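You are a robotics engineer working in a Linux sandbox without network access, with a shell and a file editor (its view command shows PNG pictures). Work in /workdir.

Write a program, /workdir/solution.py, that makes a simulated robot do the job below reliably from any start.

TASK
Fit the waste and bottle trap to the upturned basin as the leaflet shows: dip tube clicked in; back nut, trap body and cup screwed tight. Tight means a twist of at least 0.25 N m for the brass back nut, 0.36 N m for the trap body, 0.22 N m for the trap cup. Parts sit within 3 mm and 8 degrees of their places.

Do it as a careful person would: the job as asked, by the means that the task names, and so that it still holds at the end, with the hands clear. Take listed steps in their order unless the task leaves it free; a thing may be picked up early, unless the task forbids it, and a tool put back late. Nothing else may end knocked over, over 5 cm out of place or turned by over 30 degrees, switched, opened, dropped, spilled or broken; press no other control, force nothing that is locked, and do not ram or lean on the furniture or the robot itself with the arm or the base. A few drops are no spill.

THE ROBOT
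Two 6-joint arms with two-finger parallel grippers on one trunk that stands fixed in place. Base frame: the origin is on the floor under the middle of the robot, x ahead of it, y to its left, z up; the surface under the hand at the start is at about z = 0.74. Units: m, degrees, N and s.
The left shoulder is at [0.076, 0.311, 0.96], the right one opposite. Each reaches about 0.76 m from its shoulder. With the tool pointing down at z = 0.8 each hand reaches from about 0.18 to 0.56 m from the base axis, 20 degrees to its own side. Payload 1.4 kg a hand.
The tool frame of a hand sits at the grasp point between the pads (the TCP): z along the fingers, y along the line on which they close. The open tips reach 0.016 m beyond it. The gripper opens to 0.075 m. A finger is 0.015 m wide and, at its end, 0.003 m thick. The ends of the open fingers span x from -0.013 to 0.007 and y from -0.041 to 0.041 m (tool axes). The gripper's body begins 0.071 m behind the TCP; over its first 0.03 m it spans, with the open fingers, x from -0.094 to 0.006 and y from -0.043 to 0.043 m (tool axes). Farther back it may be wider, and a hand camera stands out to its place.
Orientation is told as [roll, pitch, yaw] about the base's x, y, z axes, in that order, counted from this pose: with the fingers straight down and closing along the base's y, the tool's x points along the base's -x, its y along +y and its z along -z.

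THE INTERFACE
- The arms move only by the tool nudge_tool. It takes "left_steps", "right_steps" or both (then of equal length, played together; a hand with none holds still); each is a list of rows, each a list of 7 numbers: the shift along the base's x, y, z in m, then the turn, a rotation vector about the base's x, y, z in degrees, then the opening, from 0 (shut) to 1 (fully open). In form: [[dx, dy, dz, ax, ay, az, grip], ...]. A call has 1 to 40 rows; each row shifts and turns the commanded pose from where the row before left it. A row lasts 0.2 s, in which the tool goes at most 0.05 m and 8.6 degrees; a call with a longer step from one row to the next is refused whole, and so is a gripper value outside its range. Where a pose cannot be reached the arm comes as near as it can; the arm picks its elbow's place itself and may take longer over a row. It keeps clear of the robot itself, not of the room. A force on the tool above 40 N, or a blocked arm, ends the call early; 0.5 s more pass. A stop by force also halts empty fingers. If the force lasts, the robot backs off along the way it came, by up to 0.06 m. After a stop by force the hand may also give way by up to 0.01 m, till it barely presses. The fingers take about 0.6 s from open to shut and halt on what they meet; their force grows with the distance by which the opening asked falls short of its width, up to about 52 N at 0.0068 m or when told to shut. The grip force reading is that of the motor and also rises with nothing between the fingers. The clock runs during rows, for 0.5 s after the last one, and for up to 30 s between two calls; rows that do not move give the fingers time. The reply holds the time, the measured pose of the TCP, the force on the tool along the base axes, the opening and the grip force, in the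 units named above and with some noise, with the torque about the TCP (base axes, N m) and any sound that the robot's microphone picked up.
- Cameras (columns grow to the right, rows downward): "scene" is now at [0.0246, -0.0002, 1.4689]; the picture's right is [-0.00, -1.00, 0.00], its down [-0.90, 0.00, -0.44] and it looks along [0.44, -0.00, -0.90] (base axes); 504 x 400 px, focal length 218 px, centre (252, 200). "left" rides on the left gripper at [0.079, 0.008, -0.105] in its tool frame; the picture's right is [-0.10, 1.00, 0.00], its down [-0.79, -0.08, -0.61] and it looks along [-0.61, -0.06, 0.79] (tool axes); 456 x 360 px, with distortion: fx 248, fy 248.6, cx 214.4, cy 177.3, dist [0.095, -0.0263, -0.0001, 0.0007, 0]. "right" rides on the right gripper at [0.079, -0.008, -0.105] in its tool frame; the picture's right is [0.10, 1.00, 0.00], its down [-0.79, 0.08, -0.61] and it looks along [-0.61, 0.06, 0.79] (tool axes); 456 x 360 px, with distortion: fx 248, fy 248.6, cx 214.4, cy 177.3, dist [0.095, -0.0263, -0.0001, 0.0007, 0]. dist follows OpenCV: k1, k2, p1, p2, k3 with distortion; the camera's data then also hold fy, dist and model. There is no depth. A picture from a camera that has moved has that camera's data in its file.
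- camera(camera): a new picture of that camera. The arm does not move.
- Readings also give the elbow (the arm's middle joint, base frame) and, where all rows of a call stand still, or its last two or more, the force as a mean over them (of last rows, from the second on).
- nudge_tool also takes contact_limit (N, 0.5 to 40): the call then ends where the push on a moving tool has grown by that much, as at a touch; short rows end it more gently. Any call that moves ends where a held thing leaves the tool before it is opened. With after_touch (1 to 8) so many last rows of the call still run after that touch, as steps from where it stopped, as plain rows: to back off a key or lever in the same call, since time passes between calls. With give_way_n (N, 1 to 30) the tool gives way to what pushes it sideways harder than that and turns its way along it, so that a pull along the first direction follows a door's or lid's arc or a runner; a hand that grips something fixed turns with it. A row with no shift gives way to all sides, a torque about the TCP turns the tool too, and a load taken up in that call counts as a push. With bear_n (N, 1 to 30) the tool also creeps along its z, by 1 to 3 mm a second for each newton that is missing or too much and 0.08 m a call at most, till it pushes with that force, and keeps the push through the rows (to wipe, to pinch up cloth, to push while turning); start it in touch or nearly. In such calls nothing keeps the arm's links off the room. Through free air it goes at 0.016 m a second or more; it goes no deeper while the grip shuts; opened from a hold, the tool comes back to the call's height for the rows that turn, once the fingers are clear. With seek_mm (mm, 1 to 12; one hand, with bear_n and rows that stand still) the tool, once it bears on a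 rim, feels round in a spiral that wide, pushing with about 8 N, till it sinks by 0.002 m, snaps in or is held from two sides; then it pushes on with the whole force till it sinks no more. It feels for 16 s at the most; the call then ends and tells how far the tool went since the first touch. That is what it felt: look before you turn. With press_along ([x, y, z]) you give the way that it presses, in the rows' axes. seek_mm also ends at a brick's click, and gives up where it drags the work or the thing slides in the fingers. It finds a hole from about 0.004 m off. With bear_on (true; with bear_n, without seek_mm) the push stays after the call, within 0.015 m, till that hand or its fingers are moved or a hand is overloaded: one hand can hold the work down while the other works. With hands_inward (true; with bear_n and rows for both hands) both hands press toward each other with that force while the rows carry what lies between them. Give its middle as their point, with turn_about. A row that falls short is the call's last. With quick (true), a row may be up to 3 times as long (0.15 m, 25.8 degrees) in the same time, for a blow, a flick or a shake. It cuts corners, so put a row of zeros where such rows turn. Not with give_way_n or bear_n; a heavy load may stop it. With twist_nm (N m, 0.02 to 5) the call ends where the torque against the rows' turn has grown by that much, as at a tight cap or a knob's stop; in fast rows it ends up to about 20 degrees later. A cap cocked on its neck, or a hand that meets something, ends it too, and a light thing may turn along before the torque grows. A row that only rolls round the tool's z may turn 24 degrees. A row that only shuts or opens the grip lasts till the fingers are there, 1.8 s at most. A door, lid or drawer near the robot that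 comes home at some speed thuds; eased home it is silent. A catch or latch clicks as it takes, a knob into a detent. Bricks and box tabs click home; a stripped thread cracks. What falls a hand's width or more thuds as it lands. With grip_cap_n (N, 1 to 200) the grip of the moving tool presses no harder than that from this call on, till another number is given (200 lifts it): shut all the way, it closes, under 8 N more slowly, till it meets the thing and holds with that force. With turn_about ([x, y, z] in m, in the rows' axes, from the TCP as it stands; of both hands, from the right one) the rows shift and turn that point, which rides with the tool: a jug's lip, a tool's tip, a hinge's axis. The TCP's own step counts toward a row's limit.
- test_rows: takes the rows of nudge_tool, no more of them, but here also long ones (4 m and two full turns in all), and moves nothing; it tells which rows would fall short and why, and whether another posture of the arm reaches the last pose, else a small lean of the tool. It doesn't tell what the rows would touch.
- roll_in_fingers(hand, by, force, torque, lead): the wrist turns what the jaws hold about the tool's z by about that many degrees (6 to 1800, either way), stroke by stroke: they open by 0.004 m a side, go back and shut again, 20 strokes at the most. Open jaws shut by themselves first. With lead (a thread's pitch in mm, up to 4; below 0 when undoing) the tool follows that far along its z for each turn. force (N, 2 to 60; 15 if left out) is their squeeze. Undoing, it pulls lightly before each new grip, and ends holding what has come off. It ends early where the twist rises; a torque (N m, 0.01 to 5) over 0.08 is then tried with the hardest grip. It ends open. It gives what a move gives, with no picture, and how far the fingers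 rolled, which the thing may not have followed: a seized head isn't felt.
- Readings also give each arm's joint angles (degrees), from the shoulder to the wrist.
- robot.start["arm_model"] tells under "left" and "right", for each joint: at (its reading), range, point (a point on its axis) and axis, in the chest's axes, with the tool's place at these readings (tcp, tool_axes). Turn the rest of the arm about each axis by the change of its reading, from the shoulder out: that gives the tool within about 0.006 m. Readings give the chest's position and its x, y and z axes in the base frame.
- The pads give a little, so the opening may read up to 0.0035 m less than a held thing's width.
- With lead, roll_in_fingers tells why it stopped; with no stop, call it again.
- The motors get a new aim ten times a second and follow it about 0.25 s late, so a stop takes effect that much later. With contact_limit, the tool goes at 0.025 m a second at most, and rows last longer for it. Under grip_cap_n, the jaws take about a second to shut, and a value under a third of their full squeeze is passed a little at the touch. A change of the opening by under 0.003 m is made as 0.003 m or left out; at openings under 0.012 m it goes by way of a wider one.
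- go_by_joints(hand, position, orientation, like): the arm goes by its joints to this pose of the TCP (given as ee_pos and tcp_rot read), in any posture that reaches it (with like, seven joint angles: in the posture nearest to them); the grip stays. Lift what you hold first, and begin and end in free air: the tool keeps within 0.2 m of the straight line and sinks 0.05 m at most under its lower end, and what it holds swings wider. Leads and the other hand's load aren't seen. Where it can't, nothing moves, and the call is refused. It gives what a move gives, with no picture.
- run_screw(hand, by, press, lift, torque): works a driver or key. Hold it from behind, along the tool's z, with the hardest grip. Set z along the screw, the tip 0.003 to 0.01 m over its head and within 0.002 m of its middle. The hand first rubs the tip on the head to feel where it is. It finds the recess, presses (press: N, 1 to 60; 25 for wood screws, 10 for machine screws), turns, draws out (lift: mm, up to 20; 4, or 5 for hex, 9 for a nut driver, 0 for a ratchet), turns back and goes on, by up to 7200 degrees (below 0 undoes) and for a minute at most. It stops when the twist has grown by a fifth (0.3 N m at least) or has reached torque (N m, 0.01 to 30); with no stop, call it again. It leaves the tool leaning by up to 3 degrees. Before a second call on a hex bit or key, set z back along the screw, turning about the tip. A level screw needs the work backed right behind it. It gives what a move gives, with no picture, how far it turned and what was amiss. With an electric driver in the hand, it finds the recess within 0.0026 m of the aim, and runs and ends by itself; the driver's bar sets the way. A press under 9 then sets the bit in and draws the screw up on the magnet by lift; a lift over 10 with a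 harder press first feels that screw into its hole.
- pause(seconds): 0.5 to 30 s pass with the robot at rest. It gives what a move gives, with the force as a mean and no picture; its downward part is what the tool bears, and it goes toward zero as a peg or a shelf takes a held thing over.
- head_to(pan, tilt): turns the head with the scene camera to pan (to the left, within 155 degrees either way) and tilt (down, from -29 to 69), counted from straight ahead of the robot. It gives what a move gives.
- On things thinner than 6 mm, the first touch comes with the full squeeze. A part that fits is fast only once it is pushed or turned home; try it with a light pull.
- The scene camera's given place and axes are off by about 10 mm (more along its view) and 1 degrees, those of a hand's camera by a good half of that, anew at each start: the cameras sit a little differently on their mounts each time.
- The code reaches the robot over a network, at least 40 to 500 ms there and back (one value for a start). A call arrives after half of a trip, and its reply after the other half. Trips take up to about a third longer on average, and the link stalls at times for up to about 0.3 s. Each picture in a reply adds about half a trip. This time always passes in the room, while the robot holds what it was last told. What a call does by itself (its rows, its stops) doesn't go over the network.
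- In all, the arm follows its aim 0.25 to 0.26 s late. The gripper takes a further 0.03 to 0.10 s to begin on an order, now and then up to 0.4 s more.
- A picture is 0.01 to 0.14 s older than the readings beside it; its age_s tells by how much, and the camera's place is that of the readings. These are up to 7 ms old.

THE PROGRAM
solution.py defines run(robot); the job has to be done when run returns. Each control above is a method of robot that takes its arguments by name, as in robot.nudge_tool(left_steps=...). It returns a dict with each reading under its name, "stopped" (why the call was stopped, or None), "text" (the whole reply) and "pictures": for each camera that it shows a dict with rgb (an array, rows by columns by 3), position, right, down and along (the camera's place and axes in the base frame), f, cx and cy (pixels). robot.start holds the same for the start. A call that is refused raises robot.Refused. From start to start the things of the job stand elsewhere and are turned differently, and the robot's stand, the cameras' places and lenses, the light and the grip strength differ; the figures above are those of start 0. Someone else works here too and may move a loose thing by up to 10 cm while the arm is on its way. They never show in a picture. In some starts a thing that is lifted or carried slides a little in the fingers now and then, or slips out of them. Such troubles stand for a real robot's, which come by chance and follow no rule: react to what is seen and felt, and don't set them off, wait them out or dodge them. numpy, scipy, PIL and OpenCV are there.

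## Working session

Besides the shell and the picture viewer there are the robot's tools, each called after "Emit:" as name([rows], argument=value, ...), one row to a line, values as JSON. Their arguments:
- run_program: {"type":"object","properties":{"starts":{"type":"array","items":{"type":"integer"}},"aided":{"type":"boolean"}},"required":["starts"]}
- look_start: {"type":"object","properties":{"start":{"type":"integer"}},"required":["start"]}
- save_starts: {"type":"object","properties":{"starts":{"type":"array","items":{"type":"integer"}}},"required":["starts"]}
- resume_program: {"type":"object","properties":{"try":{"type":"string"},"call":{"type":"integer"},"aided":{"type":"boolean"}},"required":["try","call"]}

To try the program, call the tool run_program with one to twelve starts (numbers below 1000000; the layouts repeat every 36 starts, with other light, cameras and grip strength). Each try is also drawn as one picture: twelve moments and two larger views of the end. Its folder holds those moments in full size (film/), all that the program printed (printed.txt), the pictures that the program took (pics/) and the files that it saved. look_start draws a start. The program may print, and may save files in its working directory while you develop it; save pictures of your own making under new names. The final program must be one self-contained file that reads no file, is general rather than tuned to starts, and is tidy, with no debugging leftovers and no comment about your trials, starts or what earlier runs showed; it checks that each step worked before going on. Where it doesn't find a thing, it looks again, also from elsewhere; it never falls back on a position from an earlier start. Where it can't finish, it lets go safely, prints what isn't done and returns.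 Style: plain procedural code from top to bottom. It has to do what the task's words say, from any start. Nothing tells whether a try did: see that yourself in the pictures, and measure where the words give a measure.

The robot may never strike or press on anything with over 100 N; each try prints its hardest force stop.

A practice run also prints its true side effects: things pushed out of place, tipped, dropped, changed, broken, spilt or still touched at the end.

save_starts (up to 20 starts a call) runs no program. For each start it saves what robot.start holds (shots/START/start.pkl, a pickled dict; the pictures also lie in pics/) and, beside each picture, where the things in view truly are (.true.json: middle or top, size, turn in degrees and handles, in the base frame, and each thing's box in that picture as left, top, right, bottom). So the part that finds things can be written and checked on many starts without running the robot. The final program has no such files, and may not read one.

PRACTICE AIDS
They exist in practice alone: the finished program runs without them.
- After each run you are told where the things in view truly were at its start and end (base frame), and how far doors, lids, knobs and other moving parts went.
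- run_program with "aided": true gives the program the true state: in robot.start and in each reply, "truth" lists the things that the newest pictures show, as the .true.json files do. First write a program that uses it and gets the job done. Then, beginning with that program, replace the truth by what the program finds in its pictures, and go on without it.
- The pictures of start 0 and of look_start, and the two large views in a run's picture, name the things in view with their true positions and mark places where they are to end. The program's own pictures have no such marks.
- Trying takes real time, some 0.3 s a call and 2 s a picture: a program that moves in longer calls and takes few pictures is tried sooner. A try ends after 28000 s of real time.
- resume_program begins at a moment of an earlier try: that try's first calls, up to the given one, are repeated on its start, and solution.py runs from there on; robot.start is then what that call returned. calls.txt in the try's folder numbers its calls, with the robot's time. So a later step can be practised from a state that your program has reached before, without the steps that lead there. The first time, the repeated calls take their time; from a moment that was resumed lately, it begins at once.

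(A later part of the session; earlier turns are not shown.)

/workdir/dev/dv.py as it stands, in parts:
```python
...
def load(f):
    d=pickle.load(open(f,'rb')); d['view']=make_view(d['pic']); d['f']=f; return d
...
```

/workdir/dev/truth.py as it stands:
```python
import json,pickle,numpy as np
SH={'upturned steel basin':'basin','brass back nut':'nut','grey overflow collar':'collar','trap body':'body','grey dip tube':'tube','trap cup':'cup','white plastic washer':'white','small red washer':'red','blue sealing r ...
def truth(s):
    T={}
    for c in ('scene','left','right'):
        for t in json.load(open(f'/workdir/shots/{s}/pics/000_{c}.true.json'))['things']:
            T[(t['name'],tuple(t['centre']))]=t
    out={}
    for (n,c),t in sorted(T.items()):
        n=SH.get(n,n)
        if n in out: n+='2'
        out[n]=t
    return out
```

```bash
cd /workdir/dev; cat arm.py
```

```text
import numpy as np
import cv2
from scipy.optimize import least_squares
from scipy.spatial.transform import Rotation

UP = np.array([0.0, 0.0, 1.0])
TABLE = 0.74
SIDE = {'left': 1.0, 'right': -1.0}
OTHER = {'left': 'right', 'right': 'left'}
OPEN = 0.075
S = {}

# ---------------------------------------------------------------- arm model

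DOWN_POSE = np.diag([-1.0, 1.0, -1.0])
UPPER, FORE, FORE_BEND, WRIST = 0.264, np.hypot(0.245, 0.06), np.arctan2(0.06, 0.245), 0.074
ROLL_TO_TCP = np.array([0.044, 0.0, 0.1663])
Q_LOW = np.radians([-148, -88, 24, -88, 2, -118])
Q_HIGH = np.radians([173, 118, 175, 88, 178, 118])
LAG_UP = np.radians([0.27, 1.25, 1.0, 0.8, 0.57, 0.8])
LAG_DOWN = np.radians([0.33, 1.55, 0.95, 1.0, 0.6, 0.85])
ERROR_SCALE = np.r_[np.radians([0.7, 2.5, 2.5, 3, 1.5, 2]), [0.001] * 3, np.radians([1.5, 1, 1])]


def unit(v):
    return v / np.linalg.norm(v, axis=-1, keepdims=True).clip(1e-12)


def turn(v):
    return Rotation.from_rotvec(v).as_matrix()


def turn_of(R):
    return Rotation.from_matrix(R).as_rotvec()


def yawed(degrees):
    return turn(np.radians(np.asarray(degrees, float))[..., None] * UP)


def tilted(heading, tilt):
    """Tool axes with the closing line level and the fingers leaning toward the heading."""
    return yawed(heading) @ turn(np.radians(np.asarray(tilt, float))[..., None] * [0, -1, 0]) @ DOWN_POSE


def wrap(degrees):
    return (degrees + 180) % 360 - 180


def bearing(hand, p):
    return np.degrees(np.arctan2(p[1] - 0.3 * SIDE[hand], p[0] - 0.06))


def forward(hand, q):
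    """Tool pose from the joints: swing, shoulder, elbow, wrist pitch, wrist lean, roll."""
    swing, shoulder, elbow, wrist, lean, roll = np.moveaxis(q, -1, 0)
    fore, pitch = shoulder + elbow - np.pi / 2 - FORE_BEND, shoulder + elbow + wrist - np.pi
    out = 0.02 + UPPER * np.sin(shoulder) + FORE * np.cos(fore) - WRIST * np.sin(pitch)
    z = 0.96 + UPPER * np.cos(shoulder) - FORE * np.sin(fore) - WRIST * np.cos(pitch)
    centre = np.stack([0.06 + out * np.cos(swing), 0.3 * SIDE[hand] + out * np.sin(swing), z], -1)
    R = Rotation.from_euler('ZYX', np.stack([swing, pitch, np.pi / 2 - lean], -1)).as_matrix()
    R = R @ turn(-roll[..., None] * UP) @ DOWN_POSE
    return centre + R @ ROLL_TO_TCP, R


def inverse(hand, p, R):
    centre = p - R @ ROLL_TO_TCP - [0.06, 0.3 * SIDE[hand], 0.96]
    swing = np.arctan2(centre[..., 1], centre[..., 0])
    M = turn(-swing[..., None] * UP) @ R @ DOWN_POSE
    pitch = np.arctan2(M[..., 0, 2], M[..., 2, 2])
    pitch = np.where(pitch > 2, pitch - 2 * np.pi, pitch)
    out = np.hypot(centre[..., 0], centre[..., 1]) - 0.02 + WRIST * np.sin(pitch)
    z = centre[..., 2] + WRIST * np.cos(pitch)
    bend = np.arccos(np.clip((out ** 2 + z ** 2 - UPPER ** 2 - FORE ** 2) / (2 * UPPER * FORE), -1, 1))
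    shoulder = np.arctan2(out, z) - np.arctan2(FORE * np.sin(bend), UPPER + FORE * np.cos(bend))
    elbow = bend + FORE_BEND
    lean = np.pi / 2 + np.arcsin(np.clip(M[..., 1, 2], -1, 1))
    roll = -np.arctan2(M[..., 1, 0], M[..., 1, 1])
    return np.stack([swing, shoulder, elbow, pitch + np.pi - shoulder - elbow, lean, roll], -1)


def margin(q):
    return np.degrees(np.minimum(q - Q_LOW, Q_HIGH - q).min(-1))


def joint_error(q, errors):
    """What the joints truly differ from their readings: zero offsets and sag under the arm's weight."""
    d = np.zeros_like(q) + errors[:6]
    d[..., 1] += errors[9] * np.sin(q[..., 1])
    d[..., 2] += errors[10] * np.sin(q[..., 1] + q[..., 2] - FORE_BEND)
    d[..., 3] += errors[11] * np.sin(q[..., 1] + q[..., 2] + q[..., 3]) * np.sin(q[..., 4])
    return d


def true_pose(hand, q, errors=None):
    errors = S['errors'][hand] if errors is None else errors
    p, R = forward(hand, q + joint_error(q, errors))
    return p + R @ errors[6:9], R


def solve(hand, p, R):
    """Joint readings at which the tool truly has this pose."""
    errors = S['errors'][hand]
    q = inverse(hand, p - R @ errors[6:9], R)
    return q - joint_error(q - joint_error(q, errors), errors)


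def read_pose(hand):
    R = Rotation.from_euler('xyz', S['reply'][hand + '_tcp_rot'], degrees=True).as_matrix() @ DOWN_POSE
    return np.array(S['reply'][hand + '_ee_pos'], float), R


def joints(hand):
    return inverse(hand, *read_pose(hand))


def pose(hand):
    return true_pose(hand, joints(hand))


def width(hand):
    return S['reply'][hand + '_grip_width']


# ---------------------------------------------------------------- moving

def send(hand, aims, rest=3, **options):
    """Play joint aims as rows of the tool. Returns False if the arm was stopped or fell short."""
    rows, (p0, R0) = [], forward(hand, S['aim'][hand])
    for aim in aims:
        p, R = forward(hand, aim)
        step = np.r_[p - p0, np.degrees(turn_of(R @ R0.T))]
        n = int(max(np.linalg.norm(step[:3]) / 0.049, np.linalg.norm(step[3:]) / 8.5)) + 1
        rows += [[*(step / n).tolist(), S['grip'][hand]]] * n
        p0, R0 = p, R
        S['aim'][hand] = aim
    rows += [[0, 0, 0, 0, 0, 0, S['grip'][hand]]] * rest
    for first in range(0, len(rows), 40):
        reply = S['reply'] = S['robot'].nudge_tool(**{hand + '_steps': rows[first:first + 40]}, **options)
        note(reply)
        if reply['stopped'] or 'as far as the arm can' in reply['text']:
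            S['aim'][hand] = joints(hand)
            return False
    return True


def follow(hand, qs, free=True, **options):
    """Go through joint postures, leading each joint by its friction lag."""
    last = joints(hand)
    lead, moved, aims = S['aim'][hand] - last, np.zeros(6, bool), []
    for q in qs:
        moves = abs(q - last) > np.radians(0.03)
        lead = np.where(moves, np.where(q > last, LAG_UP, -LAG_DOWN), lead)
        last, moved = np.where(moves, q, last), moved | moves
        aims.append(q + lead)
    done = send(hand, aims, **options)
    if done and free:
        miss = (joints(hand) - qs[-1]) * moved
        S['aim'][hand] = S['aim'][hand] + miss - 0.5 * miss.clip(-0.006, 0.006)
    return done


def line(p0, R0, p1, R1, step=0.03):
    v = turn_of(R1 @ R0.T)
    n = int(max(np.linalg.norm(p1 - p0) / step, np.degrees(np.linalg.norm(v)) / 6)) + 1
    u = np.arange(1, n + 1)[:, None] / n
    return p0 + u * (p1 - p0), turn(u * v) @ R0


def go(hand, p, R, step=0.03, **options):
    return follow(hand, solve(hand, *line(*pose(hand), p, R, step)), **options)


def settle(hand, p, R, within=(0.0008, 0.0015), tries=5):
    for _ in range(tries):
        miss = pose(hand)[0] - p
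        if np.hypot(*miss[:2]) < within[0] and abs(miss[2]) < within[1]:
            return
        go(hand, p, R)


def set_grip(hand, opening, rows=4, **options):
    S['grip'][hand] = float(np.clip(opening / OPEN, 0, 1))
    return send(hand, [], rest=rows, **options)


def swing_to(hand, q):
    q0 = joints(hand)
    n = int(np.degrees(abs(q - q0).max()) / 7) + 1
    return follow(hand, q0 + (q - q0) * np.arange(1, n + 1)[:, None] / n)


def park(hand):
    swing_to(hand, np.radians([65 * SIDE[hand], -10, 100, 80, 90, 0]))


# dev-only
def say(*a):
    with open('log.txt', 'a') as f:
        print(*a, file=f)
STD = ('stops so far', 't:', 'left_', 'right_', 'chest', 'head pan', 'left joints', 'right joints')
def note(r):
    x = ' | '.join(l for l in r['text'].split('\n') if l and not l.startswith(STD))
    if x not in ('', 'done', 'ok'): say('   !! t%.0f' % r['t'], x[:300])
np.set_printoptions(precision=4, suppress=True, linewidth=170)
```

```bash
cd /workdir/dev; cat vi.py shapes.py see.py
```

```text
from arm import *
def make_view(pic):
    rgb=pic['rgb'].astype(np.float32)
    soft=cv2.GaussianBlur(np.sqrt(rgb+8)*16,(0,0),0.8)
    gx=cv2.Sobel(soft,cv2.CV_32F,1,0,scale=1/8); gy=cv2.Sobel(soft,cv2.CV_32F,0,1,scale=1/8)
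    xx,yy,xy=(gx*gx).mean(2),(gy*gy).mean(2),(gx*gy).mean(2)
    tint=np.log(cv2.GaussianBlur(rgb,(0,0),1.0)+4)
    return dict(rgb=rgb,gx=gx,gy=gy,flow=np.dstack([xx-yy,2*xy])/(xx+yy+4)[...,None],
        warm=tint[...,0]-tint[...,1],cool=tint[...,2]-tint[...,1],light=tint.mean(2),
        eye=np.array(pic['position'],float),axes=Rotation.from_matrix(np.array([pic['right'],pic['down'],pic['along']])).as_matrix(),
        f=np.array([pic['f'],pic.get('fy',pic['f'])]),c=np.array([pic['cx'],pic['cy']]),k=np.array(pic.get('dist',[0,0]))[:2],
        free=np.pad(np.ones((rgb.shape[0]-6,rgb.shape[1]-6),np.float32),3))
def project(view,X):
    v=(X-view['eye'])@view['axes'].T
    u=v[...,:2]/v[...,2:].clip(0.005); r2=(u*u).sum(-1,keepdims=True).clip(0,2.5)
    return u*(1+view['k'][0]*r2+view['k'][1]*r2*r2)*view['f']+view['c']
def ray(view,px):
    d=(np.asarray(px,float)-view['c'])/view['f']; u=d
    for _ in range(6):
        r2=(u*u).sum(-1,keepdims=True); u=d/(1+view['k'][0]*r2+view['k'][1]*r2*r2)
    return np.concatenate([u,np.ones_like(u[...,:1])],-1)@view['axes']
def on_level(view,px,z):
    d=ray(view,px); return view['eye']+d*(z-view['eye'][2])/d[...,2:]
def sample(img,px,how=cv2.INTER_LINEAR):
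    flat=px.reshape(-1,2).astype(np.float32); n=len(flat)
    grid=np.pad(flat,((0,-n%1024+1024*(n==0)),(0,0))).reshape(-1,1024,2)
    out=cv2.remap(img,grid,None,how)
    return out.reshape((-1,)+img.shape[2:])[:n].reshape(px.shape[:-1]+img.shape[2:])
def solid(profile,origin=(0,0,0),axes=np.eye(3),hexagon=False,smooth=(),oval=(1,1)):
    """profile: (radius, height) corners in mm, anticlockwise"""
    P=np.array(profile,float); z0=P[:,1].min()-2
    cut=np.zeros((int((P[:,1].max()-z0+2)*4),int(P[:,0].max()*4)+8),np.uint8)
    cv2.fillPoly(cut,[np.round((P-[0,z0])*64).astype(np.int32)],1,shift=4)
    cut=cv2.erode(cut,np.ones((3,3),np.uint8))
    air=np.ones((int(np.ptp(P[:,1]))*2+201,int(P[:,0].max())*2+101),np.uint8)
    cv2.fillPoly(air,[np.round((P-[0,z0-48])*32).astype(np.int32)],0,shift=4)
    air=(cv2.distanceTransform(air,cv2.DIST_L2,5)-cv2.distanceTransform(1-air,cv2.DIST_L2,5))/2000
    return dict(P=P/1000,cut=cut,z0=z0/1000,origin=np.array(origin)/1000,axes=np.array(axes,float),hexagon=hexagon,smooth=smooth,air=air,oval=np.r_[oval,1])
def hex_stretch(s,angle,r):
    if not s['hexagon']: return np.ones_like(angle)
    return np.where(r>0.0245,1/np.cos((angle+np.pi/6)%(np.pi/3)-np.pi/6),1)
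def inside(shape,c,A,X):
    hit=np.zeros(X.shape[:-1],bool)
    for s in shape:
        L=((X-c)@A-s['origin'])@s['axes']/s['oval']; r=np.hypot(L[...,0],L[...,1])
        if s['hexagon']: r=np.maximum(r/hex_stretch(s,np.arctan2(L[...,1],L[...,0]),r),np.minimum(r,0.0245))
        i=np.round((L[...,2]-s['z0'])*4000).astype(int).clip(0,s['cut'].shape[0]-1); j=np.round(r*4000).astype(int).clip(0,s['cut'].shape[1]-1)
        hit|=s['cut'][i,j]>0
    return hit
def outline(shape,c,A,eye,others=(),gap=0.003):
    """visible edge points: place, tangent, outward direction (zero on creases), label"""
    X=[];T=[];O=[];I=[]
    for k,s in enumerate(shape):
        B=A@s['axes']; o=c+A@s['origin']; e=(eye-o)@B; P=s['P']
        side=np.roll(P,-1,0)-P; face=unit(np.c_[side[:,1],-side[:,0]])
        for i,(r,z) in enumerate(P):
            parts=[]
            if r>0:
                a=(np.arange(int(2*np.pi*r/gap))+0.5)*2*np.pi/int(2*np.pi*r/gap)
                g=hex_stretch(s,a,r); x=np.c_[r*g*np.cos(a),r*g*np.sin(a),a*0+z]
                if s['hexagon'] and r>0.0245: a=np.round(a/(np.pi/3))*np.pi/3
                n0,n1=[np.c_[f[0]*np.cos(a),f[0]*np.sin(a),a*0+f[1]] for f in (face[i-1],face[i])]
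                f0,f1=((n0*(e-x)).sum(1)>0),((n1*(e-x)).sum(1)>0)
                convex=face[i-1,0]*face[i,1]-face[i-1,1]*face[i,0]>0
                keep=(f0^f1)&convex if i in s['smooth'] else (f0|f1) if convex else (f0&f1)
                parts.append((x[keep],np.c_[-np.sin(a),np.cos(a),a*0][keep],((n0+n1)*(f0^f1)[:,None])[keep],a[keep]*0))
            if face[i,0]>0.05 and not s['hexagon']:
                cos=(face[i,0]*r+face[i,1]*(z-e[2]))/(face[i,0]*np.hypot(e[0],e[1])+1e-9)
                n=int(np.linalg.norm(side[i])/gap+0.5)
                if abs(cos)<1 and n:
                    u=(np.arange(n)+0.5)/n; rz=P[i]+u[:,None]*side[i]
                    for a in np.arctan2(e[1],e[0])+np.arccos(cos)*np.array([-1,1]):
                        m=np.array([[np.cos(a),np.sin(a),0],[0,0,1]])
                        parts.append((rz@m,np.tile(unit(side[i])@m,(n,1)),np.tile(face[i]@m,(n,1)),u))
            for x,t,n,u in parts:
                X.append(x*s['oval']@B.T+o);T.append(t*s['oval']@B.T);O.append(n@B.T);I.append(np.c_[u*0+k,u*0+i,u])
    X,T,O,I=map(np.concatenate,(X,T,O,I))
    way=X[:,None]+unit(eye-X)[:,None]*np.r_[np.arange(0.0005,0.02,0.001),np.arange(0.02,0.09,0.002)][:,None]
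    hidden=inside(shape,c,A,way).any(1)
    for sh,c2,A2 in others: hidden|=inside(sh,c2,A2,way).any(1)
    return X[~hidden],T[~hidden],O[~hidden],I[~hidden]
def flatten(view,X,T,O):
    px=project(view,X); t=unit(project(view,X+T*1e-4)-px); n=np.stack([t[...,1],-t[...,0]],-1)
    s=((project(view,X+O*1e-4)-px)*n).sum(-1)
    return px,n*np.where(s<0,-1,1)[...,None]
def find_edges(view,px,n,reach):
    steps=np.arange(-reach-0.5,reach+0.51,0.5); pts=px[:,None]+steps[:,None]*n[:,None]
    gx,gy=sample(view['gx'],pts,cv2.INTER_CUBIC),sample(view['gy'],pts,cv2.INTER_CUBIC)
    nx,ny=n[:,0,None,None],n[:,1,None,None]
    along=np.sqrt(((gx*nx+gy*ny)**2).mean(2)); across=np.sqrt(((gy*nx-gx*ny)**2).mean(2))
    mid=along[:,1:-1]; peak=(mid>=along[:,:-2])&(mid>along[:,2:])
    power=(mid-1.2*across[:,1:-1]).clip(0)*peak
    best=(np.sqrt(power)*np.exp(-0.5*(steps[1:-1]/reach)**2)).argmax(1); k=np.arange(len(px))
    a,b,c=along[k,best],along[k,best+1],along[k,best+2]
    p=power[k,best]
    return steps[best+1]+0.25*((a-c)/(a-2*b+c-1e-6)).clip(-1,1),p*p/(p*p+4)*(sample(view['free'],px)>0.99)
def slopes(view,X,n,c):
    px=project(view,X); G=np.stack([((project(view,X+d*1e-5)-px)*n).sum(1)*1e5 for d in np.eye(3)],1)
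    return np.c_[G,np.cross(X-c,G)]
def refine(view,shape,c,A,loose,others=(),reaches=(4,3,2,1.5,1.5),prior=None):
    """Fit the outline to the picture's edges. loose: expected error of place (m) and turn (degrees)."""
    c0,A0=prior or (c,A); W=np.diag(1/np.r_[np.broadcast_to(loose[0],3),np.radians(np.broadcast_to(loose[1],3))]**2)
    for reach in reaches:
        X,T,O,I=outline(shape,c,A,view['eye'],others); px,n=flatten(view,X,T,O)
        off,sure=find_edges(view,px,n,reach); J=slopes(view,X,n,c)
        sure=sure*np.where(O.any(1),1,0.6); away=np.r_[c-c0,turn_of(A@A0.T)]; d=np.zeros(6)
        for _ in range(6):
            w=sure/(1+((off-J@d)/(0.3*reach))**2)**2
            H=J.T@(J*w[:,None])+W; d=np.linalg.solve(H,J.T@(w*off)-W@away)
        c=c+d[:3];A=turn(d[3:])@A
    seen=sample(view['free'],px)>0.99
    full=np.where(O.any(1),1,0.6)*seen
    return dict(c=c,A=A,fit=(sure*(abs(off-J@d)<0.8)).sum()/(full.sum()+3),seen=seen.mean() if len(seen) else 0,cov=np.linalg.inv(H),dbg=(X,px,n,off-J@d,w,I,J))
def edge_score(view,px,n):
    f=sample(view['flow'],px); return f[...,0]*(n[...,0]**2-n[...,1]**2)+f[...,1]*2*n[...,0]*n[...,1]
FINGER=np.array([(-38.6,0,-30.6),(-18.9,0,0),(-5.9,0,14.8),(-2.4,0,15.6),(6,1.5,19.3),(7.4,6.3,-14.1),(8.7,12.6,-32.9),(10.3,19.5,-54),(14.5,16.7,-64.5)])/1000
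def nominal_mount(h):
    s=SIDE[h]
    return np.array([0.079,0.008*s,-0.105]),Rotation.from_matrix([[-0.1*s,0.995,0],[-0.787,-0.079*s,-0.612],[-0.609,-0.061*s,0.791]]).as_matrix()
def finger_edges(width):
    X=[];T=[]
    for s in (1,-1):
        P=(FINGER+[0,width/2,0])*[1,s,1]
        for a,b in zip(P,P[1:]):
            n=max(2,int(np.linalg.norm(b-a)/0.002))
            X.append(a+(b-a)*(np.arange(n)[:,None]+0.5)/n); T.append(np.tile(unit(b-a),(n,1)))
    return np.concatenate(X),np.concatenate(T)
def calibrate(h,pics,width=0.075):
    eye,axes=nominal_mount(h); views=[dict(make_view(p),eye=eye,axes=axes) for p in pics]
    X,T=finger_edges(width); g=np.arange(-18,18.1,1.2)/1000; G=np.stack(np.meshgrid(g,g,g),-1).reshape(-1,3)
    px=project(views[0],X[::3]+G[:,None]); n=flatten(views[0],X,T,T*0)[1][::3]
    both=dict(flow=cv2.GaussianBlur(sum(v['flow'] for v in views),(0,0),0.8))
    c=G[edge_score(both,px,n).mean(1).argmax()]; A=np.eye(3); W=np.diag(1/np.r_[[0.006]*3,[0.008]*3]**2)
    for reach in (3,3,2,2,1.5,1.5):
        Y=X@A.T+c; px,n=flatten(views[0],Y,T@A.T,T*0); J=np.tile(slopes(views[0],Y,n,c),(len(views),1))
        off,sure=map(np.concatenate,zip(*[find_edges(v,px,n,reach) for v in views]))
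        w=sure/(1+(off/(0.4*reach))**2)**2*3/len(views)
        d=np.linalg.solve(J.T@(J*w[:,None])+W,J.T@(w*off)-W@np.r_[c,turn_of(A)]); c=c+d[:3];A=turn(d[3:])@A
    return (eye-c)@A,axes@A,(sure*(abs(off)<0.8)).mean()
def mount_view(view,mount,p,R,width):
    view=dict(view,eye=p+R@mount[0],axes=mount[1]@R.T); free=view['free'].copy()
    for s in (1,-1):
        P=(np.vstack([FINGER,[(-0.06,0,-0.055),(0.014,0.02,-0.07),(-0.02,0.03,-0.07)]])+[0,width/2,0])*[1,s,1]
        cv2.fillPoly(free,[np.round(project(view,np.roll(P[[0,1,2,3,4,5,6,7,8,10,11,9]],0,0)@R.T+p)).astype(np.int32)],0)
    cv2.fillPoly(free,[np.round(project(view,np.array([(0.008,-0.09,-0.066),(0.008,0,-0.066),(0.008,0.09,-0.066),(0.008,0.09,-0.12),(0.008,0,-0.16),(0.008,-0.09,-0.12)])@R.T+p)).astype(np.int32)],0)
    view['free']=cv2.erode(free,np.ones((5,5),np.uint8))
    return view
def slope_map(img,scale):
    img=cv2.GaussianBlur(img,(0,0),1.2)
    g=np.dstack([cv2.Sobel(img,cv2.CV_32F,1,0,scale=1/8),cv2.Sobel(img,cv2.CV_32F,0,1,scale=1/8)])
    return g/np.sqrt((g*g).sum(2,keepdims=True)+scale**2)
def search(view,shape,c,turns,span,depths=(0.9,0.95,1,1.05,1.1),cue=None,others=(),keep=4):
    """Slide the outline over the picture; returns the best poses as (score, c, A)."""
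    maps=np.dstack([cv2.GaussianBlur(view['flow'],(0,0),1.0)*1.4,slope_map(cue,0.02) if cue is not None else view['flow']*0])*view['free'][...,None]
    maps=np.dstack([maps,view['free']])
    m=int(span*view['f'][0]/np.linalg.norm(c-view['eye']))+1; pad=m+200
    maps=np.pad(maps,((pad,pad),(pad,pad),(0,0))); found=[]
    for A in turns:
        X,T,O,I=outline(shape,c,A,view['eye'],others); k=max(1,len(X)//130); X,T,O=X[::k],T[::k],O[::k]
        edge=O.any(1)
        for depth in depths:
            c1=view['eye']+(c-view['eye'])*depth
            px,n=flatten(view,X+c1-c,T,O); w=np.where(edge,1,0.5)
            weights=np.c_[(n[:,0]**2-n[:,1]**2)*w,2*n[:,0]*n[:,1]*w,-n*edge[:,None],0.15*w].astype(np.float32)
            score=np.zeros((2*m+1,2*m+1),np.float32)
            for (x,y),v in zip(np.round(px).astype(int)+pad,weights):
                if m<=x<maps.shape[1]-m and m<=y<maps.shape[0]-m: score+=maps[y-m:y+m+1,x-m:x+m+1]@(v*[1,1,1,1,-1]).astype(np.float32)
            y,x=np.unravel_index(score.argmax(),score.shape)
            d=unit(ray(view,project(view,c1)+[x-m,y-m])); d0=unit(c1-view['eye'])
            found.append((score.max()/w.sum()+0.15,view['eye']+d*np.linalg.norm(c1-view['eye']),turn(np.cross(d0,d)*0.5)@A))
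    found.sort(key=lambda f:-f[0]); best=[]
    for f in found:
        if len(best)<keep and all(np.linalg.norm(project(view,f[1])-project(view,b[1]))>4 or np.linalg.norm(turn_of(f[2]@b[2].T))>0.3 for b in best): best.append(f)
    return best

def recolour(view,cue):
    """The same view with edges taken from a tint picture."""
    gx,gy=(cv2.Sobel(cue,cv2.CV_32F,*d,scale=12)[...,None].repeat(3,2) for d in((1,0),(0,1)))
    xx,yy,xy=gx[...,0]**2,gy[...,0]**2,(gx*gy)[...,0]
    return dict(view,gx=gx,gy=gy,flow=np.dstack([xx-yy,2*xy])/(xx+yy+4)[...,None])

def distance(shape,c,A,X):
    """Distance of points from a shape, exact up to 5 cm."""
    gap=np.full(X.shape[:-1],0.05)
    for s in shape:
        L=((X-c)@A-s['origin'])@s['axes']; r=np.hypot(L[...,0],L[...,1])
        i=((L[...,2]-s['z0']+0.04825)*2000).astype(int).clip(0,s['air'].shape[0]-1); j=(r*2000+0.5).astype(int).clip(0,s['air'].shape[1]-1)
        gap=np.minimum(gap,s['air'][i,j])
    return gap
from vi import *
ALONG_X=[[0,0,1],[0,1,0],[-1,0,0]]
def ring(r0,r1,z0,z1): return [(r0,z0),(r1,z0),(r1,z1),(r0,z1)]
def torus(R,r): return dict(profile=[(R+r*np.sin(a),r-r*np.cos(a)) for a in np.arange(12)*np.pi/6+np.pi/12],smooth=range(12))
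PROF=dict(
 rubber=[dict(profile=ring(24,29.5,0.7,5.3))],
 white=[dict(profile=ring(24,29.5,0.6,2.4))],
 red=[dict(profile=ring(14,20,0.6,2.4))],
 blue=[torus(28,2)],
 collar=[dict(profile=ring(24,29,0.5,19.5)),dict(profile=ring(7.2,9.2,28,51.5),origin=(0,0,10),axes=ALONG_X)],
 nut=[dict(profile=ring(23.7,29.5,0,1.8)),dict(profile=ring(23.7,26.5,1,11),hexagon=True)],
 tube=[dict(profile=ring(14,16,0,80))],
 cup=[dict(profile=[(26,0),(30,0),(30,37.5),(25.2,46),(0,46),(0,43),(26,43)])],
 body=[dict(profile=[(21.5,0),(26,0),(26,14),(24,14),(24,17),(29.5,21),(29.5,58),(25,58),(25,71),(21.5,71)]),dict(profile=[(14,26),(17,26),(17,58.5),(14,58.5)],origin=(0,0,40),axes=ALONG_X)],
 waste=[dict(profile=[(11.5,-62),(22.4,-62),(22.4,-28),(22.6,-28),(22.6,-16),(19.6,-15.5),(19.6,-2.7),(13,-2.7),(13,0),(11.5,0)])],
 basin=[dict(profile=[(0,-132),(132,-132),(132,-130),(124,-130),(120,-112),(110,-90),(95,-76),(70,-67),(40,-63),(0,-62)],smooth=(4,5,6,7,8))],
)
def build(n): return [solid(**k) for k in PROF[n]]
from shapes import *
SHAPE={n:build(n) for n in PROF}
LEVEL=dict(rubber=0.754,white=0.754,red=0.754,blue=0.754,collar=TABLE,nut=TABLE,cup=TABLE,waste=0.872)
def kind(key): return key.split()[-1]
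def begin(robot):
    S.update(robot=robot,reply=robot.start,aim={},grip={},errors={},mount={},given={},sightings=[],places={},things={},held={},npic=0)
    for hand in SIDE:
        S['errors'][hand]=np.zeros(12); S['aim'][hand]=joints(hand); S['grip'][hand]=1.0
        picture=robot.start['pictures'][hand]; view=make_view(picture); p,R=read_pose(hand)
        S['given'][hand]=((view['eye']-p)@R,view['axes']@R)
        S['mount'][hand]=calibrate(hand,[picture])
def look(hand,tag=''):
    reply=S['robot'].camera(camera=hand); view=make_view(reply['pictures'][hand])
    eye,axes=S['given'][hand]; R=view['axes'].T@axes
    view['q']=inverse(hand,view['eye']-R@eye,R); view['hand']=hand
    view['p'],view['R']=true_pose(hand,view['q'])
    view=mount_view(view,S['mount'][hand],view['p'],view['R'],width(hand))
    keep_picture(view,reply,tag)
    return view
def cue_of(view,name):
    if name=='waste': return None
    if name=='blue': return view['cool']-view['warm']
    return -view['warm'] if name in('rubber','white') else view['warm']
def locate(view,name,c,turns,span=0.025,loose=(0.02,8),others=(),depths=(0.9,0.95,1,1.05,1.1),shape=None):
    cue=cue_of(view,name); shape=shape or SHAPE[name]
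    if name in('red','blue'): view=recolour(view,cue)
    fits=[dict(refine(view,shape,c1,A1,loose,others),score=score) for score,c1,A1 in search(view,shape,c,turns,span,depths,cue,others)]
    fit=max(fits,key=lambda f:f['fit']+0.5*f['score'])
    show_fit(view,name,fit)
    return fit
def record(view,key,level,fit,trust=1.0):
    """Keep a sighting of an upright thing at a known height, and learn the arms' errors from all of them."""
    S['sightings'].append((view['hand'],view['q'],(fit['c']-view['p'])@view['R'],fit['A'][:,2]@view['R'],key,level,trust))
    S['places'].setdefault(key,np.r_[fit['c'][:2],level])
    keys=list(S['places']); groups=[]
    for hand in SIDE:
        rows=[s[1:] for s in S['sightings'] if s[0]==hand]
        groups.append([np.array(v) for v in zip(*[(q,x,z,keys.index(k),h,t) for q,x,z,k,h,t in rows])])
    def misfit(u):
        anchors,out=[u[:24]],[np.zeros(0)]
        for i,(hand,group) in enumerate(zip(SIDE,groups)):
            home=np.radians([-15*SIDE[hand],15,110,55,90,0])
            anchors.append((true_pose(hand,home,u[12*i:12*i+12]*ERROR_SCALE)[0]-forward(hand,home)[0])/0.004)
            if group:
                q,x,z,index,levels,trusts=group; p,R=true_pose(hand,q,u[12*i:12*i+12]*ERROR_SCALE)
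                off=(p+np.einsum('nij,nj->ni',R,x))*1000-np.c_[u[24:].reshape(-1,2)[index],levels*1000]
                out.append((np.c_[off,np.degrees(np.einsum('nij,nj->ni',R,z)[:,:2])*2]*trusts[:,None]).ravel())
        out=np.concatenate(out)
        return np.concatenate(anchors+[out/(1+(out/2.5)**2)**0.25])
    u=np.concatenate([S['errors'][hand]/ERROR_SCALE for hand in SIDE]+[S['places'][k][:2]*1000 for k in keys])
    u=least_squares(misfit,u,max_nfev=8).x
    for i,hand in enumerate(SIDE): S['errors'][hand]=u[12*i:12*i+12]*ERROR_SCALE
    for i,k in enumerate(keys): S['places'][k]=np.r_[u[24+2*i:26+2*i]/1000,S['places'][k][2]]
    return S['places'][key]
# dev-only
import pickle
from truth import SH
def keep_picture(view,reply,tag):
    S['npic']+=1; view['n']=S['npic']; view['tag']=tag
    if 'truth' in reply: S['truth']=reply['truth']
    pickle.dump(dict(pic=reply['pictures'][view['hand']],truth=reply.get('truth'),tag=tag,mount=S['mount'][view['hand']],width=width(view['hand']),**{k:view[k] for k in('p','R','q','hand')}),open('v%03d.pkl'%S['npic'],'wb'))
def show_fit(view,name,fit):
    X,px,n,res,w,I,J=fit['dbg']
    with open('fits.pkl','ab') as f: pickle.dump((view['n'],name,fit['c'],fit['A'],fit['fit'],px,w),f)
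def T(name,near=None):
    c=[t for t in S['reply'].get('truth',S.get('truth',[])) if SH.get(t['name'])==name]
    if near is not None: c.sort(key=lambda t:np.linalg.norm(np.array(t['centre'])-near))
    return c[0] if c else None
def C(name,near=None): return np.array(T(name,near)['centre'])
def st(h,tag='',*names):
    r=S['reply']; p,R=pose(h)
    say(tag,'t%.0f'%r['t'],np.round(p*1e3,1),'F',r[h+'_contact_force'],'T',r[h+'_wrist_torque'],'w',r[h+'_grip_width'],r[h+'_grip_force'],*[(n,t['centre'],t['yaw'],t['tilt'],t['size'] if n in('rubber','blue') else '') for n in names for t in [T(n,p)] if t])
```

```bash
cd /workdir/dev; cat plan.py e2.py ../solution.py show.py a16.py
```

```text
from see import *

# ---------------------------------------------------------------- room for the hand

BLADE = [(16, -6, 7, 3), (12, -8, 7, 3), (8, -12, 7, 3.5), (0, -19, 7, 4.5), (-8, -24, 7, 5.5), (-16, -29, 7, 6.5),
         (-30, -38, 8, 11), (-44, -50, 9, 15), (-58, -62, 10, 18)]
BALLS = [(x, y, z, 14) for x in (-80, -56, -32, -8) for y in (-32, -11, 11, 32) for z in (-85, -100)] + \
        [(-44, 0, -125, 45), (-44, 0, -166, 45), (30, 0, -112, 18), (58, 0, -118, 20), (86, 0, -114, 30)]


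def hand_points(opening):
    """Points on the fingers and balls that fill the gripper and its camera: x, y, z, radius."""
    blade = [(x, s * (opening * 500 + y), z, 0) for z, x0, x1, thick in BLADE
             for x in np.linspace(x0, x1, 4) for y in (0, thick) for s in (1, -1)]
    return np.array(blade + BALLS) / 1000


def in_room(points, p, R):
    return p[..., None, :] + np.einsum('...ij,nj->...ni', R, points[:, :3])


def gap_to_ground(X):
    """Distance from the table, the washer board and its rails."""
    gap = X[..., 2] - TABLE
    if 'board' in S:
        c, A = S['board']
        L = abs((X - c) @ A)
        for across, along, top in ((L[..., 1] - 0.092, L[..., 0] - 0.125, 0.006),
                                   (abs(abs(L[..., 1] - 0.046) - 0.011) - 0.0028, L[..., 0] - 0.125, 0.014)):
            gap = np.minimum(gap, np.maximum(np.maximum(across, along), X[..., 2] - TABLE - top))
    return gap


def gap_to_things(X, skip=()):
    gap = np.full(X.shape[:-1], 0.05)
    low, high = X.reshape(-1, 3).min(0), X.reshape(-1, 3).max(0)
    for key, (c, A) in S['things'].items():
        size = 0.19 if key == 'basin' else 0.13
        if key not in skip and (c > low - size).all() and (c < high + size).all():
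            gap = np.minimum(gap, distance(SHAPE[kind(key)], c, A, X))
    return gap


def clear_of_trunk(hand, q):
    p, R = forward(hand, q)
    camera, body = p + R @ [0.085, 0, -0.115], p + R @ [-0.044, 0, -0.1]
    return ~(((camera[..., 0] < 0.19) & (camera[..., 2] < 0.865)) | ((camera[..., 0] < 0.125) & (camera[..., 2] < 1.05))
             | ((body[..., 0] < 0.24) & (body[..., 2] < 0.91)) | (-SIDE[hand] * q[..., 0] > np.radians(62)))


def ease(hand, p, R):
    """Degrees of joint travel in hand at a pose; below zero where it cannot be taken."""
    q = solve(hand, p, R)
    return np.where(clear_of_trunk(hand, q), margin(q), np.minimum(margin(q), -1))


def load_points(hand):
    """The hand, with balls that fill what it holds."""
    points = hand_points(width(hand))
    if hand in S['held']:
        key, c, A = S['held'][hand]
        balls = [np.r_[c + A @ (s['origin'] + s['axes'] @ [r * np.cos(a), r * np.sin(a), z]), 0.002]
                 for s in SHAPE[kind(key)] for r in [s['P'][:, 0].max()] for a in np.arange(8) * np.pi / 4
                 for z in np.linspace(s['P'][:, 1].min(), s['P'][:, 1].max(), 3)]
        points = np.vstack([points, balls])
    return points


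def room(hand, qs, points):
    X = in_room(points, *true_pose(hand, qs))
    gap = (np.minimum(gap_to_things(X), gap_to_ground(X).clip(None, 0.05)) - points[:, 3])
    return np.where(gap + points[:, 3] > 0.049, 0.05, gap).min(-1)


def travel(hand, q1):
    """Swing to a posture, over everything that stands in the way."""
    if hand != S.get('busy'):
        if S.get('busy'):
            rest = S.pop('busy')
            S['busy'] = rest
            travel(rest, np.radians([65 * SIDE[rest], -10, 100, 80, 90, 0]))
        S['busy'] = hand
    q0, points, best = joints(hand), load_points(hand), (-np.inf, None)
    for lift in (0, 6, 12, 20, 30, 42, 56):
        up = np.radians([0, -lift, 0, 0, 0, 0])
        a, b = np.maximum(q0 + up, np.minimum(q0, -0.6)), np.maximum(q1 + up, np.minimum(q1, -0.6))
        corners = [q0, np.r_[q0[0], a[1], q0[2:]], np.r_[q1[0], b[1], q1[2:]], q1]
        legs = [np.linspace(u, v, int(np.degrees(abs(v - u).max()) / 2) + 2) for u, v in zip(corners, corners[1:])]
        qs = np.vstack(legs)
        gaps = room(hand, qs, points)
        way = np.degrees(np.r_[0, np.cumsum(abs(np.diff(qs, axis=0)).max(1))])
        need = np.minimum(0.03, np.minimum(gaps[0] + way * 0.001, gaps[-1] + (way[-1] - way) * 0.001) - 0.002)
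        score = min((gaps - need).min(), 0) - 0.002 * (~clear_of_trunk(hand, qs)).sum() - lift * 1e-6
        if score > best[0]:
            best = score, np.vstack([np.vstack([leg[3::3], leg[-1:]]) for leg in legs if abs(leg[0] - leg[-1]).max() > 1e-4] or [q1])
        if score > -1e-4:
            break
    if best[0] < -0.003: say('   travel score', round(best[0], 4))
    return follow(hand, best[1])


def move_to(hand, p, R):
    return travel(hand, solve(hand, p, R))
from plan import *
from truth import truth
import os
def things_from_truth(noise=0.0):
    s=int(os.getcwd().split('start')[-1])%36; T0=truth(s); th=S['things']
    for t in S['reply']['truth']:
        n=SH.get(t['name'])
        if n and n!='rubber': T0[n]=t
    rub=sorted([T0[k]['centre'] for k in('rubber','rubber2') if k in T0],key=lambda c:c[1])
    for k,c in zip(('first rubber','second rubber'),rub): th[k]=(np.r_[c[:2],0.754],np.eye(3))
    for n,t in T0.items():
        c=np.array(t['centre']); A=yawed(t['yaw'])
        if n in('white','red','blue','nut','cup'): th[n]=(np.r_[c[:2],LEVEL[n]],A)
        if n=='collar': th[n]=(np.r_[c[:2],TABLE]-A[:,0]*0.0115,A)
        if n=='basin': th['basin']=th['waste']=(np.r_[c[:2],0.872],np.eye(3))
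    A=yawed(T0['white']['yaw']); S['board']=(np.r_[th['white'][0][:2],TABLE]+A[:,1]*0.046,A)
    S['busy']='right'
    return T0
# kind: width across the jaws, height of the pinch, opening that holds it (soft rings) or grip force
GRIP=dict(rubber=(0.059,0.003,0.048),white=(0.059,0.0015,15),red=(0.04,0.0015,0.032),blue=(0.06,0.002,0.049),
  collar=(0.058,0.012,20),nut=(0.053,0.0075,20),cup=(0.06,0.028,20),body=(0.05,0.065,30),tube=(0.032,0.068,20))
def tip_depth(tilt):
    t=np.radians(tilt); return 0.0165*np.cos(t)+0.0068*abs(np.sin(t))
def pinch_pose(point,heading,tilt,under):
    """Tool pose that has the point between the blades, with the tips that far under it."""
    R=tilted(heading,tilt); t=np.radians(tilt); x=0.0055*np.sin(t)
    z=(tip_depth(tilt)-under-x*np.sin(t))/np.cos(t)
    return point-R[...,0]*x[...,None]-R[...,2]*z[...,None],R
def choose_ring_grasp(hand,key,heights):
    c,A=S['things'][key]; name=kind(key); w=S['things']['waste'][0]
    H,Tl,U=[g.ravel() for g in np.meshgrid(np.arange(-180,180,5.),np.arange(-10,51,5.),[0.0065,0.0035,0.0005])]
    p,R=pinch_pose(c+UP*GRIP[name][1],H,Tl,U+GRIP[name][1])
    e=np.minimum(ease(hand,p,R),ease(hand,p+UP*0.05,R)); ok=e>2; H,Tl,U,p,R,e=[v[ok] for v in(H,Tl,U,p,R,e)]
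    there=np.min([ease(hand,*pinch_pose(w+UP*z,bearing(hand,w)+0*Tl,Tl,U)) for z in heights],0)
    ground,near=[],[]
    for o in (min(OPEN,GRIP[name][0]+0.016),GRIP[name][0]-0.005,GRIP[name][0]-0.011):
        pts=hand_points(o); X=in_room(pts,p,R)
        flat=X.copy(); flat[...,2]-=0.001; side=[gap_to_ground(flat+d)-pts[:,3] for d in np.array([[.002,0,0],[-.002,0,0],[0,.002,0],[0,-.002,0]])]
        ground.append(np.min(side,(0,2))); near.append((gap_to_things(X,[key])-pts[:,3]*0.9).min(1))
    ground=np.min(ground,0); near=np.min(near,0)
    cost=abs(Tl-12)*0.1+(12-e).clip(0)*0.5+(10-there).clip(0)*1.0+(0.0065-U)*900+(-ground).clip(0)*5000+(0.005-near).clip(0)*3000+abs(wrap(H-bearing(hand,c)))*0.01
    k=cost.argmin(); say('  grasp',key,hand,'head',H[k],'tilt',Tl[k],'under',U[k],'ease %.0f %.0f ground %.4f near %.3f cost %.1f'%(e[k],there[k],ground[k],near[k],cost[k]))
    return H[k],Tl[k],U[k]+GRIP[name][1]
def sight(hand,key,span=0.025):
    c,A=S['things'][key]; name=kind(key); v=look(hand,key); f=locate(v,name,c,[A]+([A@yawed(30)] if name=='nut' else []),span)
    if f['fit']>0.55:
        c1=record(v,key,LEVEL[name],f); p,R=true_pose(hand,v['q']); M=R@v['R'].T
        c=p+M@(f['c']-v['p']); x=(M@f['A'])[:,0]; S['things'][key]=(c,yawed(np.degrees(np.arctan2(x[1],x[0]))))
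    say('  sight',v['n'],key,'%.2f'%f['fit'],((f['c']-c)*1e3).round(1),np.degrees(f['A'][:2,2]).round(1),(c*1e3).round(1))
    return f
def survey(hand,key):
    for a,t,z in ((0,10,0.08),(50,30,0.06),(-50,30,0.06),(0,40,0.05)):
        c=S['things'][key][0]+UP*z
        for dt in (0,10,-10,20,-20,30):
            R=tilted(bearing(hand,c)+a,min(t+dt,48))
            if ease(hand,c,R)>4: move_to(hand,c,R); sight(hand,key); break
def squeeze(hand,name):
    hold=GRIP[name][2]
    if hold<1: set_grip(hand,hold,grip_cap_n=200)
    else:
        set_grip(hand,GRIP[name][0]+0.004,2,grip_cap_n=200); set_grip(hand,0,7,grip_cap_n=hold)
def held_shape(hand,name):
    if GRIP[name][2]>1: return SHAPE[name]
    k=min(1,(width(hand)+0.0005)/GRIP[name][0]); return [solid(**dict(PROF[name][0],oval=(1+0.35*(1-k),k)))]
def check_held(hand,v=None,others=()):
    key,c,A=S['held'][hand]; name=kind(key); v=v or look(hand,'held')
    f=locate(v,name,v['p']+v['R']@c,[v['R']@A],0.006,(0.004,4),others,(0.98,1,1.02),held_shape(hand,name))
    c1,A1=(f['c']-v['p'])@v['R'],v['R'].T@f['A']
    say('  held',v['n'],'%.2f'%f['fit'],(c1*1e3).round(1),'moved',((c1-c)*1e3).round(1),np.degrees(turn_of(A1@A.T)).round(1),'w',width(hand))
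    if f['fit']>0.4: S['held'][hand]=(key,c1,A1)
    return f
def descend(hand,p,R,above=0.01):
    go(hand,p+UP*above,R,step=0.006)
    if np.hypot(*(pose(hand)[0]-p)[:2])>0.001: go(hand,p+UP*above*0.7,R)
    go(hand,p,R,step=0.004,free=False)
def pick(hand,key,heading,tilt,under):
    name=kind(key); at=lambda:pinch_pose(S['things'][key][0]+UP*GRIP[name][1],heading,np.float64(tilt),under)
    p,R=at(); S['grip'][hand]=min(1,(GRIP[name][0]+0.016)/OPEN); move_to(hand,p+UP*0.05,R); sight(hand,key)
    p,R=at(); go(hand,p+UP*0.024,R); sight(hand,key)
    p,R=at(); descend(hand,p,R); p1,R1=pose(hand); say('  at',((p1-p)*1e3).round(1),S['reply'][hand+'_contact_force'])
    squeeze(hand,name); c,A=S['things'].pop(key)
    if name not in('collar','nut','body'): A=yawed(heading)
    c=(c-p1)@R1; c[1]=0; S['held'][hand]=(key,c,R1.T@A)
    go(hand,p+UP*0.04,R,step=0.008); return check_held(hand)
def tool_for(hand,c,heading):
    key,c0,A0=S['held'][hand]; up=A0[:,2]; R=tilted(heading,np.degrees(np.arctan2(-up[0],-up[2]))); R=turn(np.cross(R@up,UP))@R
    return c-R@c0,R
def see_waste(hand,tag='waste'):
    v=look(hand,tag); c=S['things']['waste'][0]; f=locate(v,'waste',c,[np.eye(3)],0.02,(0.02,0.3))
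    c=on_level(v,project(v,f['c']),0.872); say('  waste',v['n'],'%.2f'%f['fit'],(f['c']*1e3).round(1),(c*1e3).round(1))
    S['things']['waste']=S['things']['basin']=(c,np.eye(3)); return v,f
import sys; sys.path.insert(0,'/workdir/dev')
from e2 import *
def run(robot):
    begin(robot); things_from_truth(); h='left'
    survey(h,'white')
    for key,o in (('first rubber',0.044),('second rubber',0.038),('red',0.028),('blue',0.044)):
        name=kind(key); GRIP[name]=GRIP[name][:2]+(o,); g=choose_ring_grasp(h,key,(0.01,-0.05)); c=S['things'][key][0]
        pick(h,key,*g); p,R=pose(h); f=lambda:(round(float(pose(h)[0][2]-T(name,p)['centre'][2])*1e3,1),T(name,p)['tilt'])
        out=[f()]; F=S['reply']['left_grip_force']
        for k in range(3):
            go(h,p+UP*0.1,R); go(h,p,R); look(h); out.append(f())
        say('RES',key,o,F,out,S['npic']); go(h,p-UP*0.035,R); set_grip(h,OPEN); del S['held'][h]; go(h,p,R)
# show.py run cols scale half n1 n2 ... : pictures with fits (upright); half=0 -> whole picture
import sys,pickle,cv2,numpy as np,os,glob
run=sorted(glob.glob('/workdir/runs/'+sys.argv[1]+'*'))[-1];cols=int(sys.argv[2]);sc=float(sys.argv[3]);hw=int(sys.argv[4]);F=[]
if os.path.exists(run+'/fits.pkl'):
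    with open(run+'/fits.pkl','rb') as f:
        while True:
            try:F.append(pickle.load(f))
            except EOFError:break
ims=[]
for a in sys.argv[5:]:
    raw=a.endswith('r');n=int(a.rstrip('r'));d=pickle.load(open(run+'/v%03d.pkl'%n,'rb'))
    im=cv2.resize(d['pic']['rgb'][:,:,::-1],None,fx=sc,fy=sc,interpolation=cv2.INTER_CUBIC);im=(255*(im/255.)**0.8).astype(np.uint8);mid=np.array([214,160.]);txt='%d %s'%(n,d['tag'])
    for k,name,c,A,fit,px,w in F:
        if k==n and len(px):
            mid=px.mean(0);txt+=' %s %.2f'%(name,fit)
            for p,u in zip(px,w):
                if abs(p).max()<2000 and not raw: cv2.circle(im,tuple(np.round(((p+0.5)*sc-0.5)*8).astype(int)),7 if sc>1.6 else 4,(0,255,0) if u>0.25 else (0,0,255),-1,cv2.LINE_AA,3)
    if hw:
        x=int(np.clip(mid[0],0,455)*sc);y=int(np.clip(mid[1],0,359)*sc);h=int(hw*sc);im=cv2.copyMakeBorder(im,h,h,h,h,0)[y:y+2*h,x:x+2*h]
    if d['hand']!='scene': im=im[::-1,::-1].copy()
    cv2.putText(im,txt,(3,14),0,0.45,(0,255,255),1);ims.append(im)
ims=[cv2.resize(i,ims[0].shape[1::-1]) for i in ims]
while len(ims)%cols: ims.append(ims[0]*0)
cv2.imwrite('/workdir/dev/z.png',np.vstack([np.hstack(ims[i:i+cols]) for i in range(0,len(ims),cols)]))
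import sys; sys.path.insert(0,'dev')
from see import *; from a8 import soft
def getv(run,n):
    d=pickle.load(open(f'runs/{run}/v%03d.pkl'%n,'rb'));return mount_view(make_view(d['pic']),d['mount'],d['p'],d['R'],d['width']),d
if __name__=='__main__':
  for run,n in(('018_start9',12),('018_start9',14),('015_start0',14)):
    v,d=getv(run,n);R=d['R'];A=np.c_[np.cross(R[:,1],UP),R[:,1],UP];A=Rotation.from_matrix(A).as_matrix();res=[]
    for sy in np.arange(.74,.95,.02):
      for sx in (1,1.04,1.08,1.12,1.16,1.2):
        sh=[solid(**dict(PROF['rubber'][0],oval=(sx,sy)))];c=d['p']+R@[0,0,.012]
        s,c,A1=search(v,sh,c,[A],0.008,(0.97,1,1.03),-v['warm'])[0];f=refine(v,sh,c,A,(0.01,1))
        res.append((round(soft(f),2),sx,round(sy,2),((f['c']-d['p'])@R*1e3).round(1)))
    res.sort(key=lambda r:-r[0]);print(d['width'],[(float(a),b,float(c),e) for a,b,c,e in res[:3]])
```

View /workdir/start0/pics/000_scene.png

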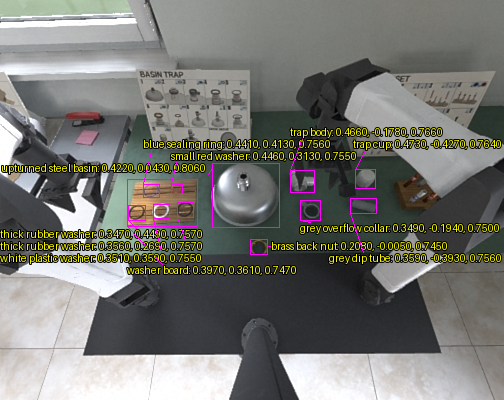

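```bash
cd /workdir; cat dev/truth.py; ls runs/020_start9 | head -8; ls runs/020_start9/film | head -3; python3 -c "
import json;d=json.load(open('shots/0/pics/000_scene.true.json'));print(json.dumps(d)[:2500])"
```

```text
import json,pickle,numpy as np
SH={'upturned steel basin':'basin','brass back nut':'nut','grey overflow collar':'collar','trap body':'body','grey dip tube':'tube','trap cup':'cup','white plastic washer':'white','small red washer':'red','blue sealing ring':'blue','thick rubber washer':'rubber','washer board':'board'}
def truth(s):
    T={}
    for c in ('scene','left','right'):
        for t in json.load(open(f'/workdir/shots/{s}/pics/000_{c}.true.json'))['things']:
            T[(t['name'],tuple(t['centre']))]=t
    out={}
    for (n,c),t in sorted(T.items()):
        n=SH.get(n,n)
        if n in out: n+='2'
        out[n]=t
    return out
calls.txt
film
film.png
fits.pkl
log.txt
pics
printed.txt
solution.py
00_0s.png
01_19s.png
02_35s.png
{"time_s": 0.0, "things": [{"name": "upturned steel basin", "centre": [0.422, 0.043, 0.806], "size": [0.264, 0.264, 0.132], "yaw": -89.0, "tilt": 0, "foot_top_z": [0.74, 0.872], "box": [212, 163, 279, 227]}, {"name": "thick rubber washer", "centre": [0.347, 0.449, 0.757], "size": [0.059, 0.059, 0.006], "yaw": -87.0, "tilt": 0, "foot_top_z": [0.754, 0.76], "box": [128, 205, 145, 220]}, {"name": "grey overflow collar", "centre": [0.349, -0.194, 0.75], "size": [0.081, 0.058, 0.02], "yaw": 37.0, "tilt": 0, "foot_top_z": [0.74, 0.76], "box": [300, 200, 320, 220]}, {"name": "thick rubber washer", "centre": [0.356, 0.269, 0.757], "size": [0.059, 0.059, 0.006], "yaw": -87.0, "tilt": 0, "foot_top_z": [0.754, 0.76], "box": [177, 202, 193, 217]}, {"name": "white plastic washer", "centre": [0.351, 0.359, 0.755], "size": [0.059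, 0.059, 0.003], "yaw": -87.0, "tilt": 0, "foot_top_z": [0.754, 0.757], "box": [153, 204, 169, 218]}, {"name": "small red washer", "centre": [0.446, 0.313, 0.755], "size": [0.04, 0.04, 0.003], "yaw": -87.0, "tilt": 0, "foot_top_z": [0.754, 0.757], "box": [171, 184, 182, 193]}, {"name": "blue sealing ring", "centre": [0.441, 0.413, 0.756], "size": [0.06, 0.06, 0.004], "yaw": -87.0, "tilt": 0, "foot_top_z": [0.754, 0.758], "box": [143, 184, 159, 197]}, {"name": "brass back nut", "centre": [0.208, -0.005, 0.745], "size": [0.059, 0.061, 0.011], "yaw": -32.0, "tilt": 0, "foot_top_z": [0.74, 0.751], "box": [250, 239, 267, 254]}, {"name": "trap body", "centre": [0.466, -0.178, 0.766], "size": [0.088, 0.059, 0.071], "yaw": -84.0, "tilt": 89, "foot_top_z": [0.727, 0.805], "box": [290, 170, 314, 192]}, {"name": "grey dip tube", "centre": [0.359, -0.393, 0.756], "size": [0.032, 0.032, 0.08], "yaw": -20.0, "tilt": 90, "foot_top_z": [0.74, 0.772], "box": [350, 198, 376, 213]}, {"name": "trap cup", "centre": [0.473, -0.427, 0.764], "size": [0.06, 0.06, 0.048], "yaw": -47.0, "tilt": 0, "foot_top_z": [0.74, 0.788], "box": [355, 169, 375, 188]}, {"name": "washer board", "centre": [0.397, 0.361, 0.747], "size": [0.25, 0.184, 0.014], "yaw": -87.0, "tilt": 0, "foot_top_z": [0.74, 0.754], "box": [127, 179, 197, 226]}]}
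```

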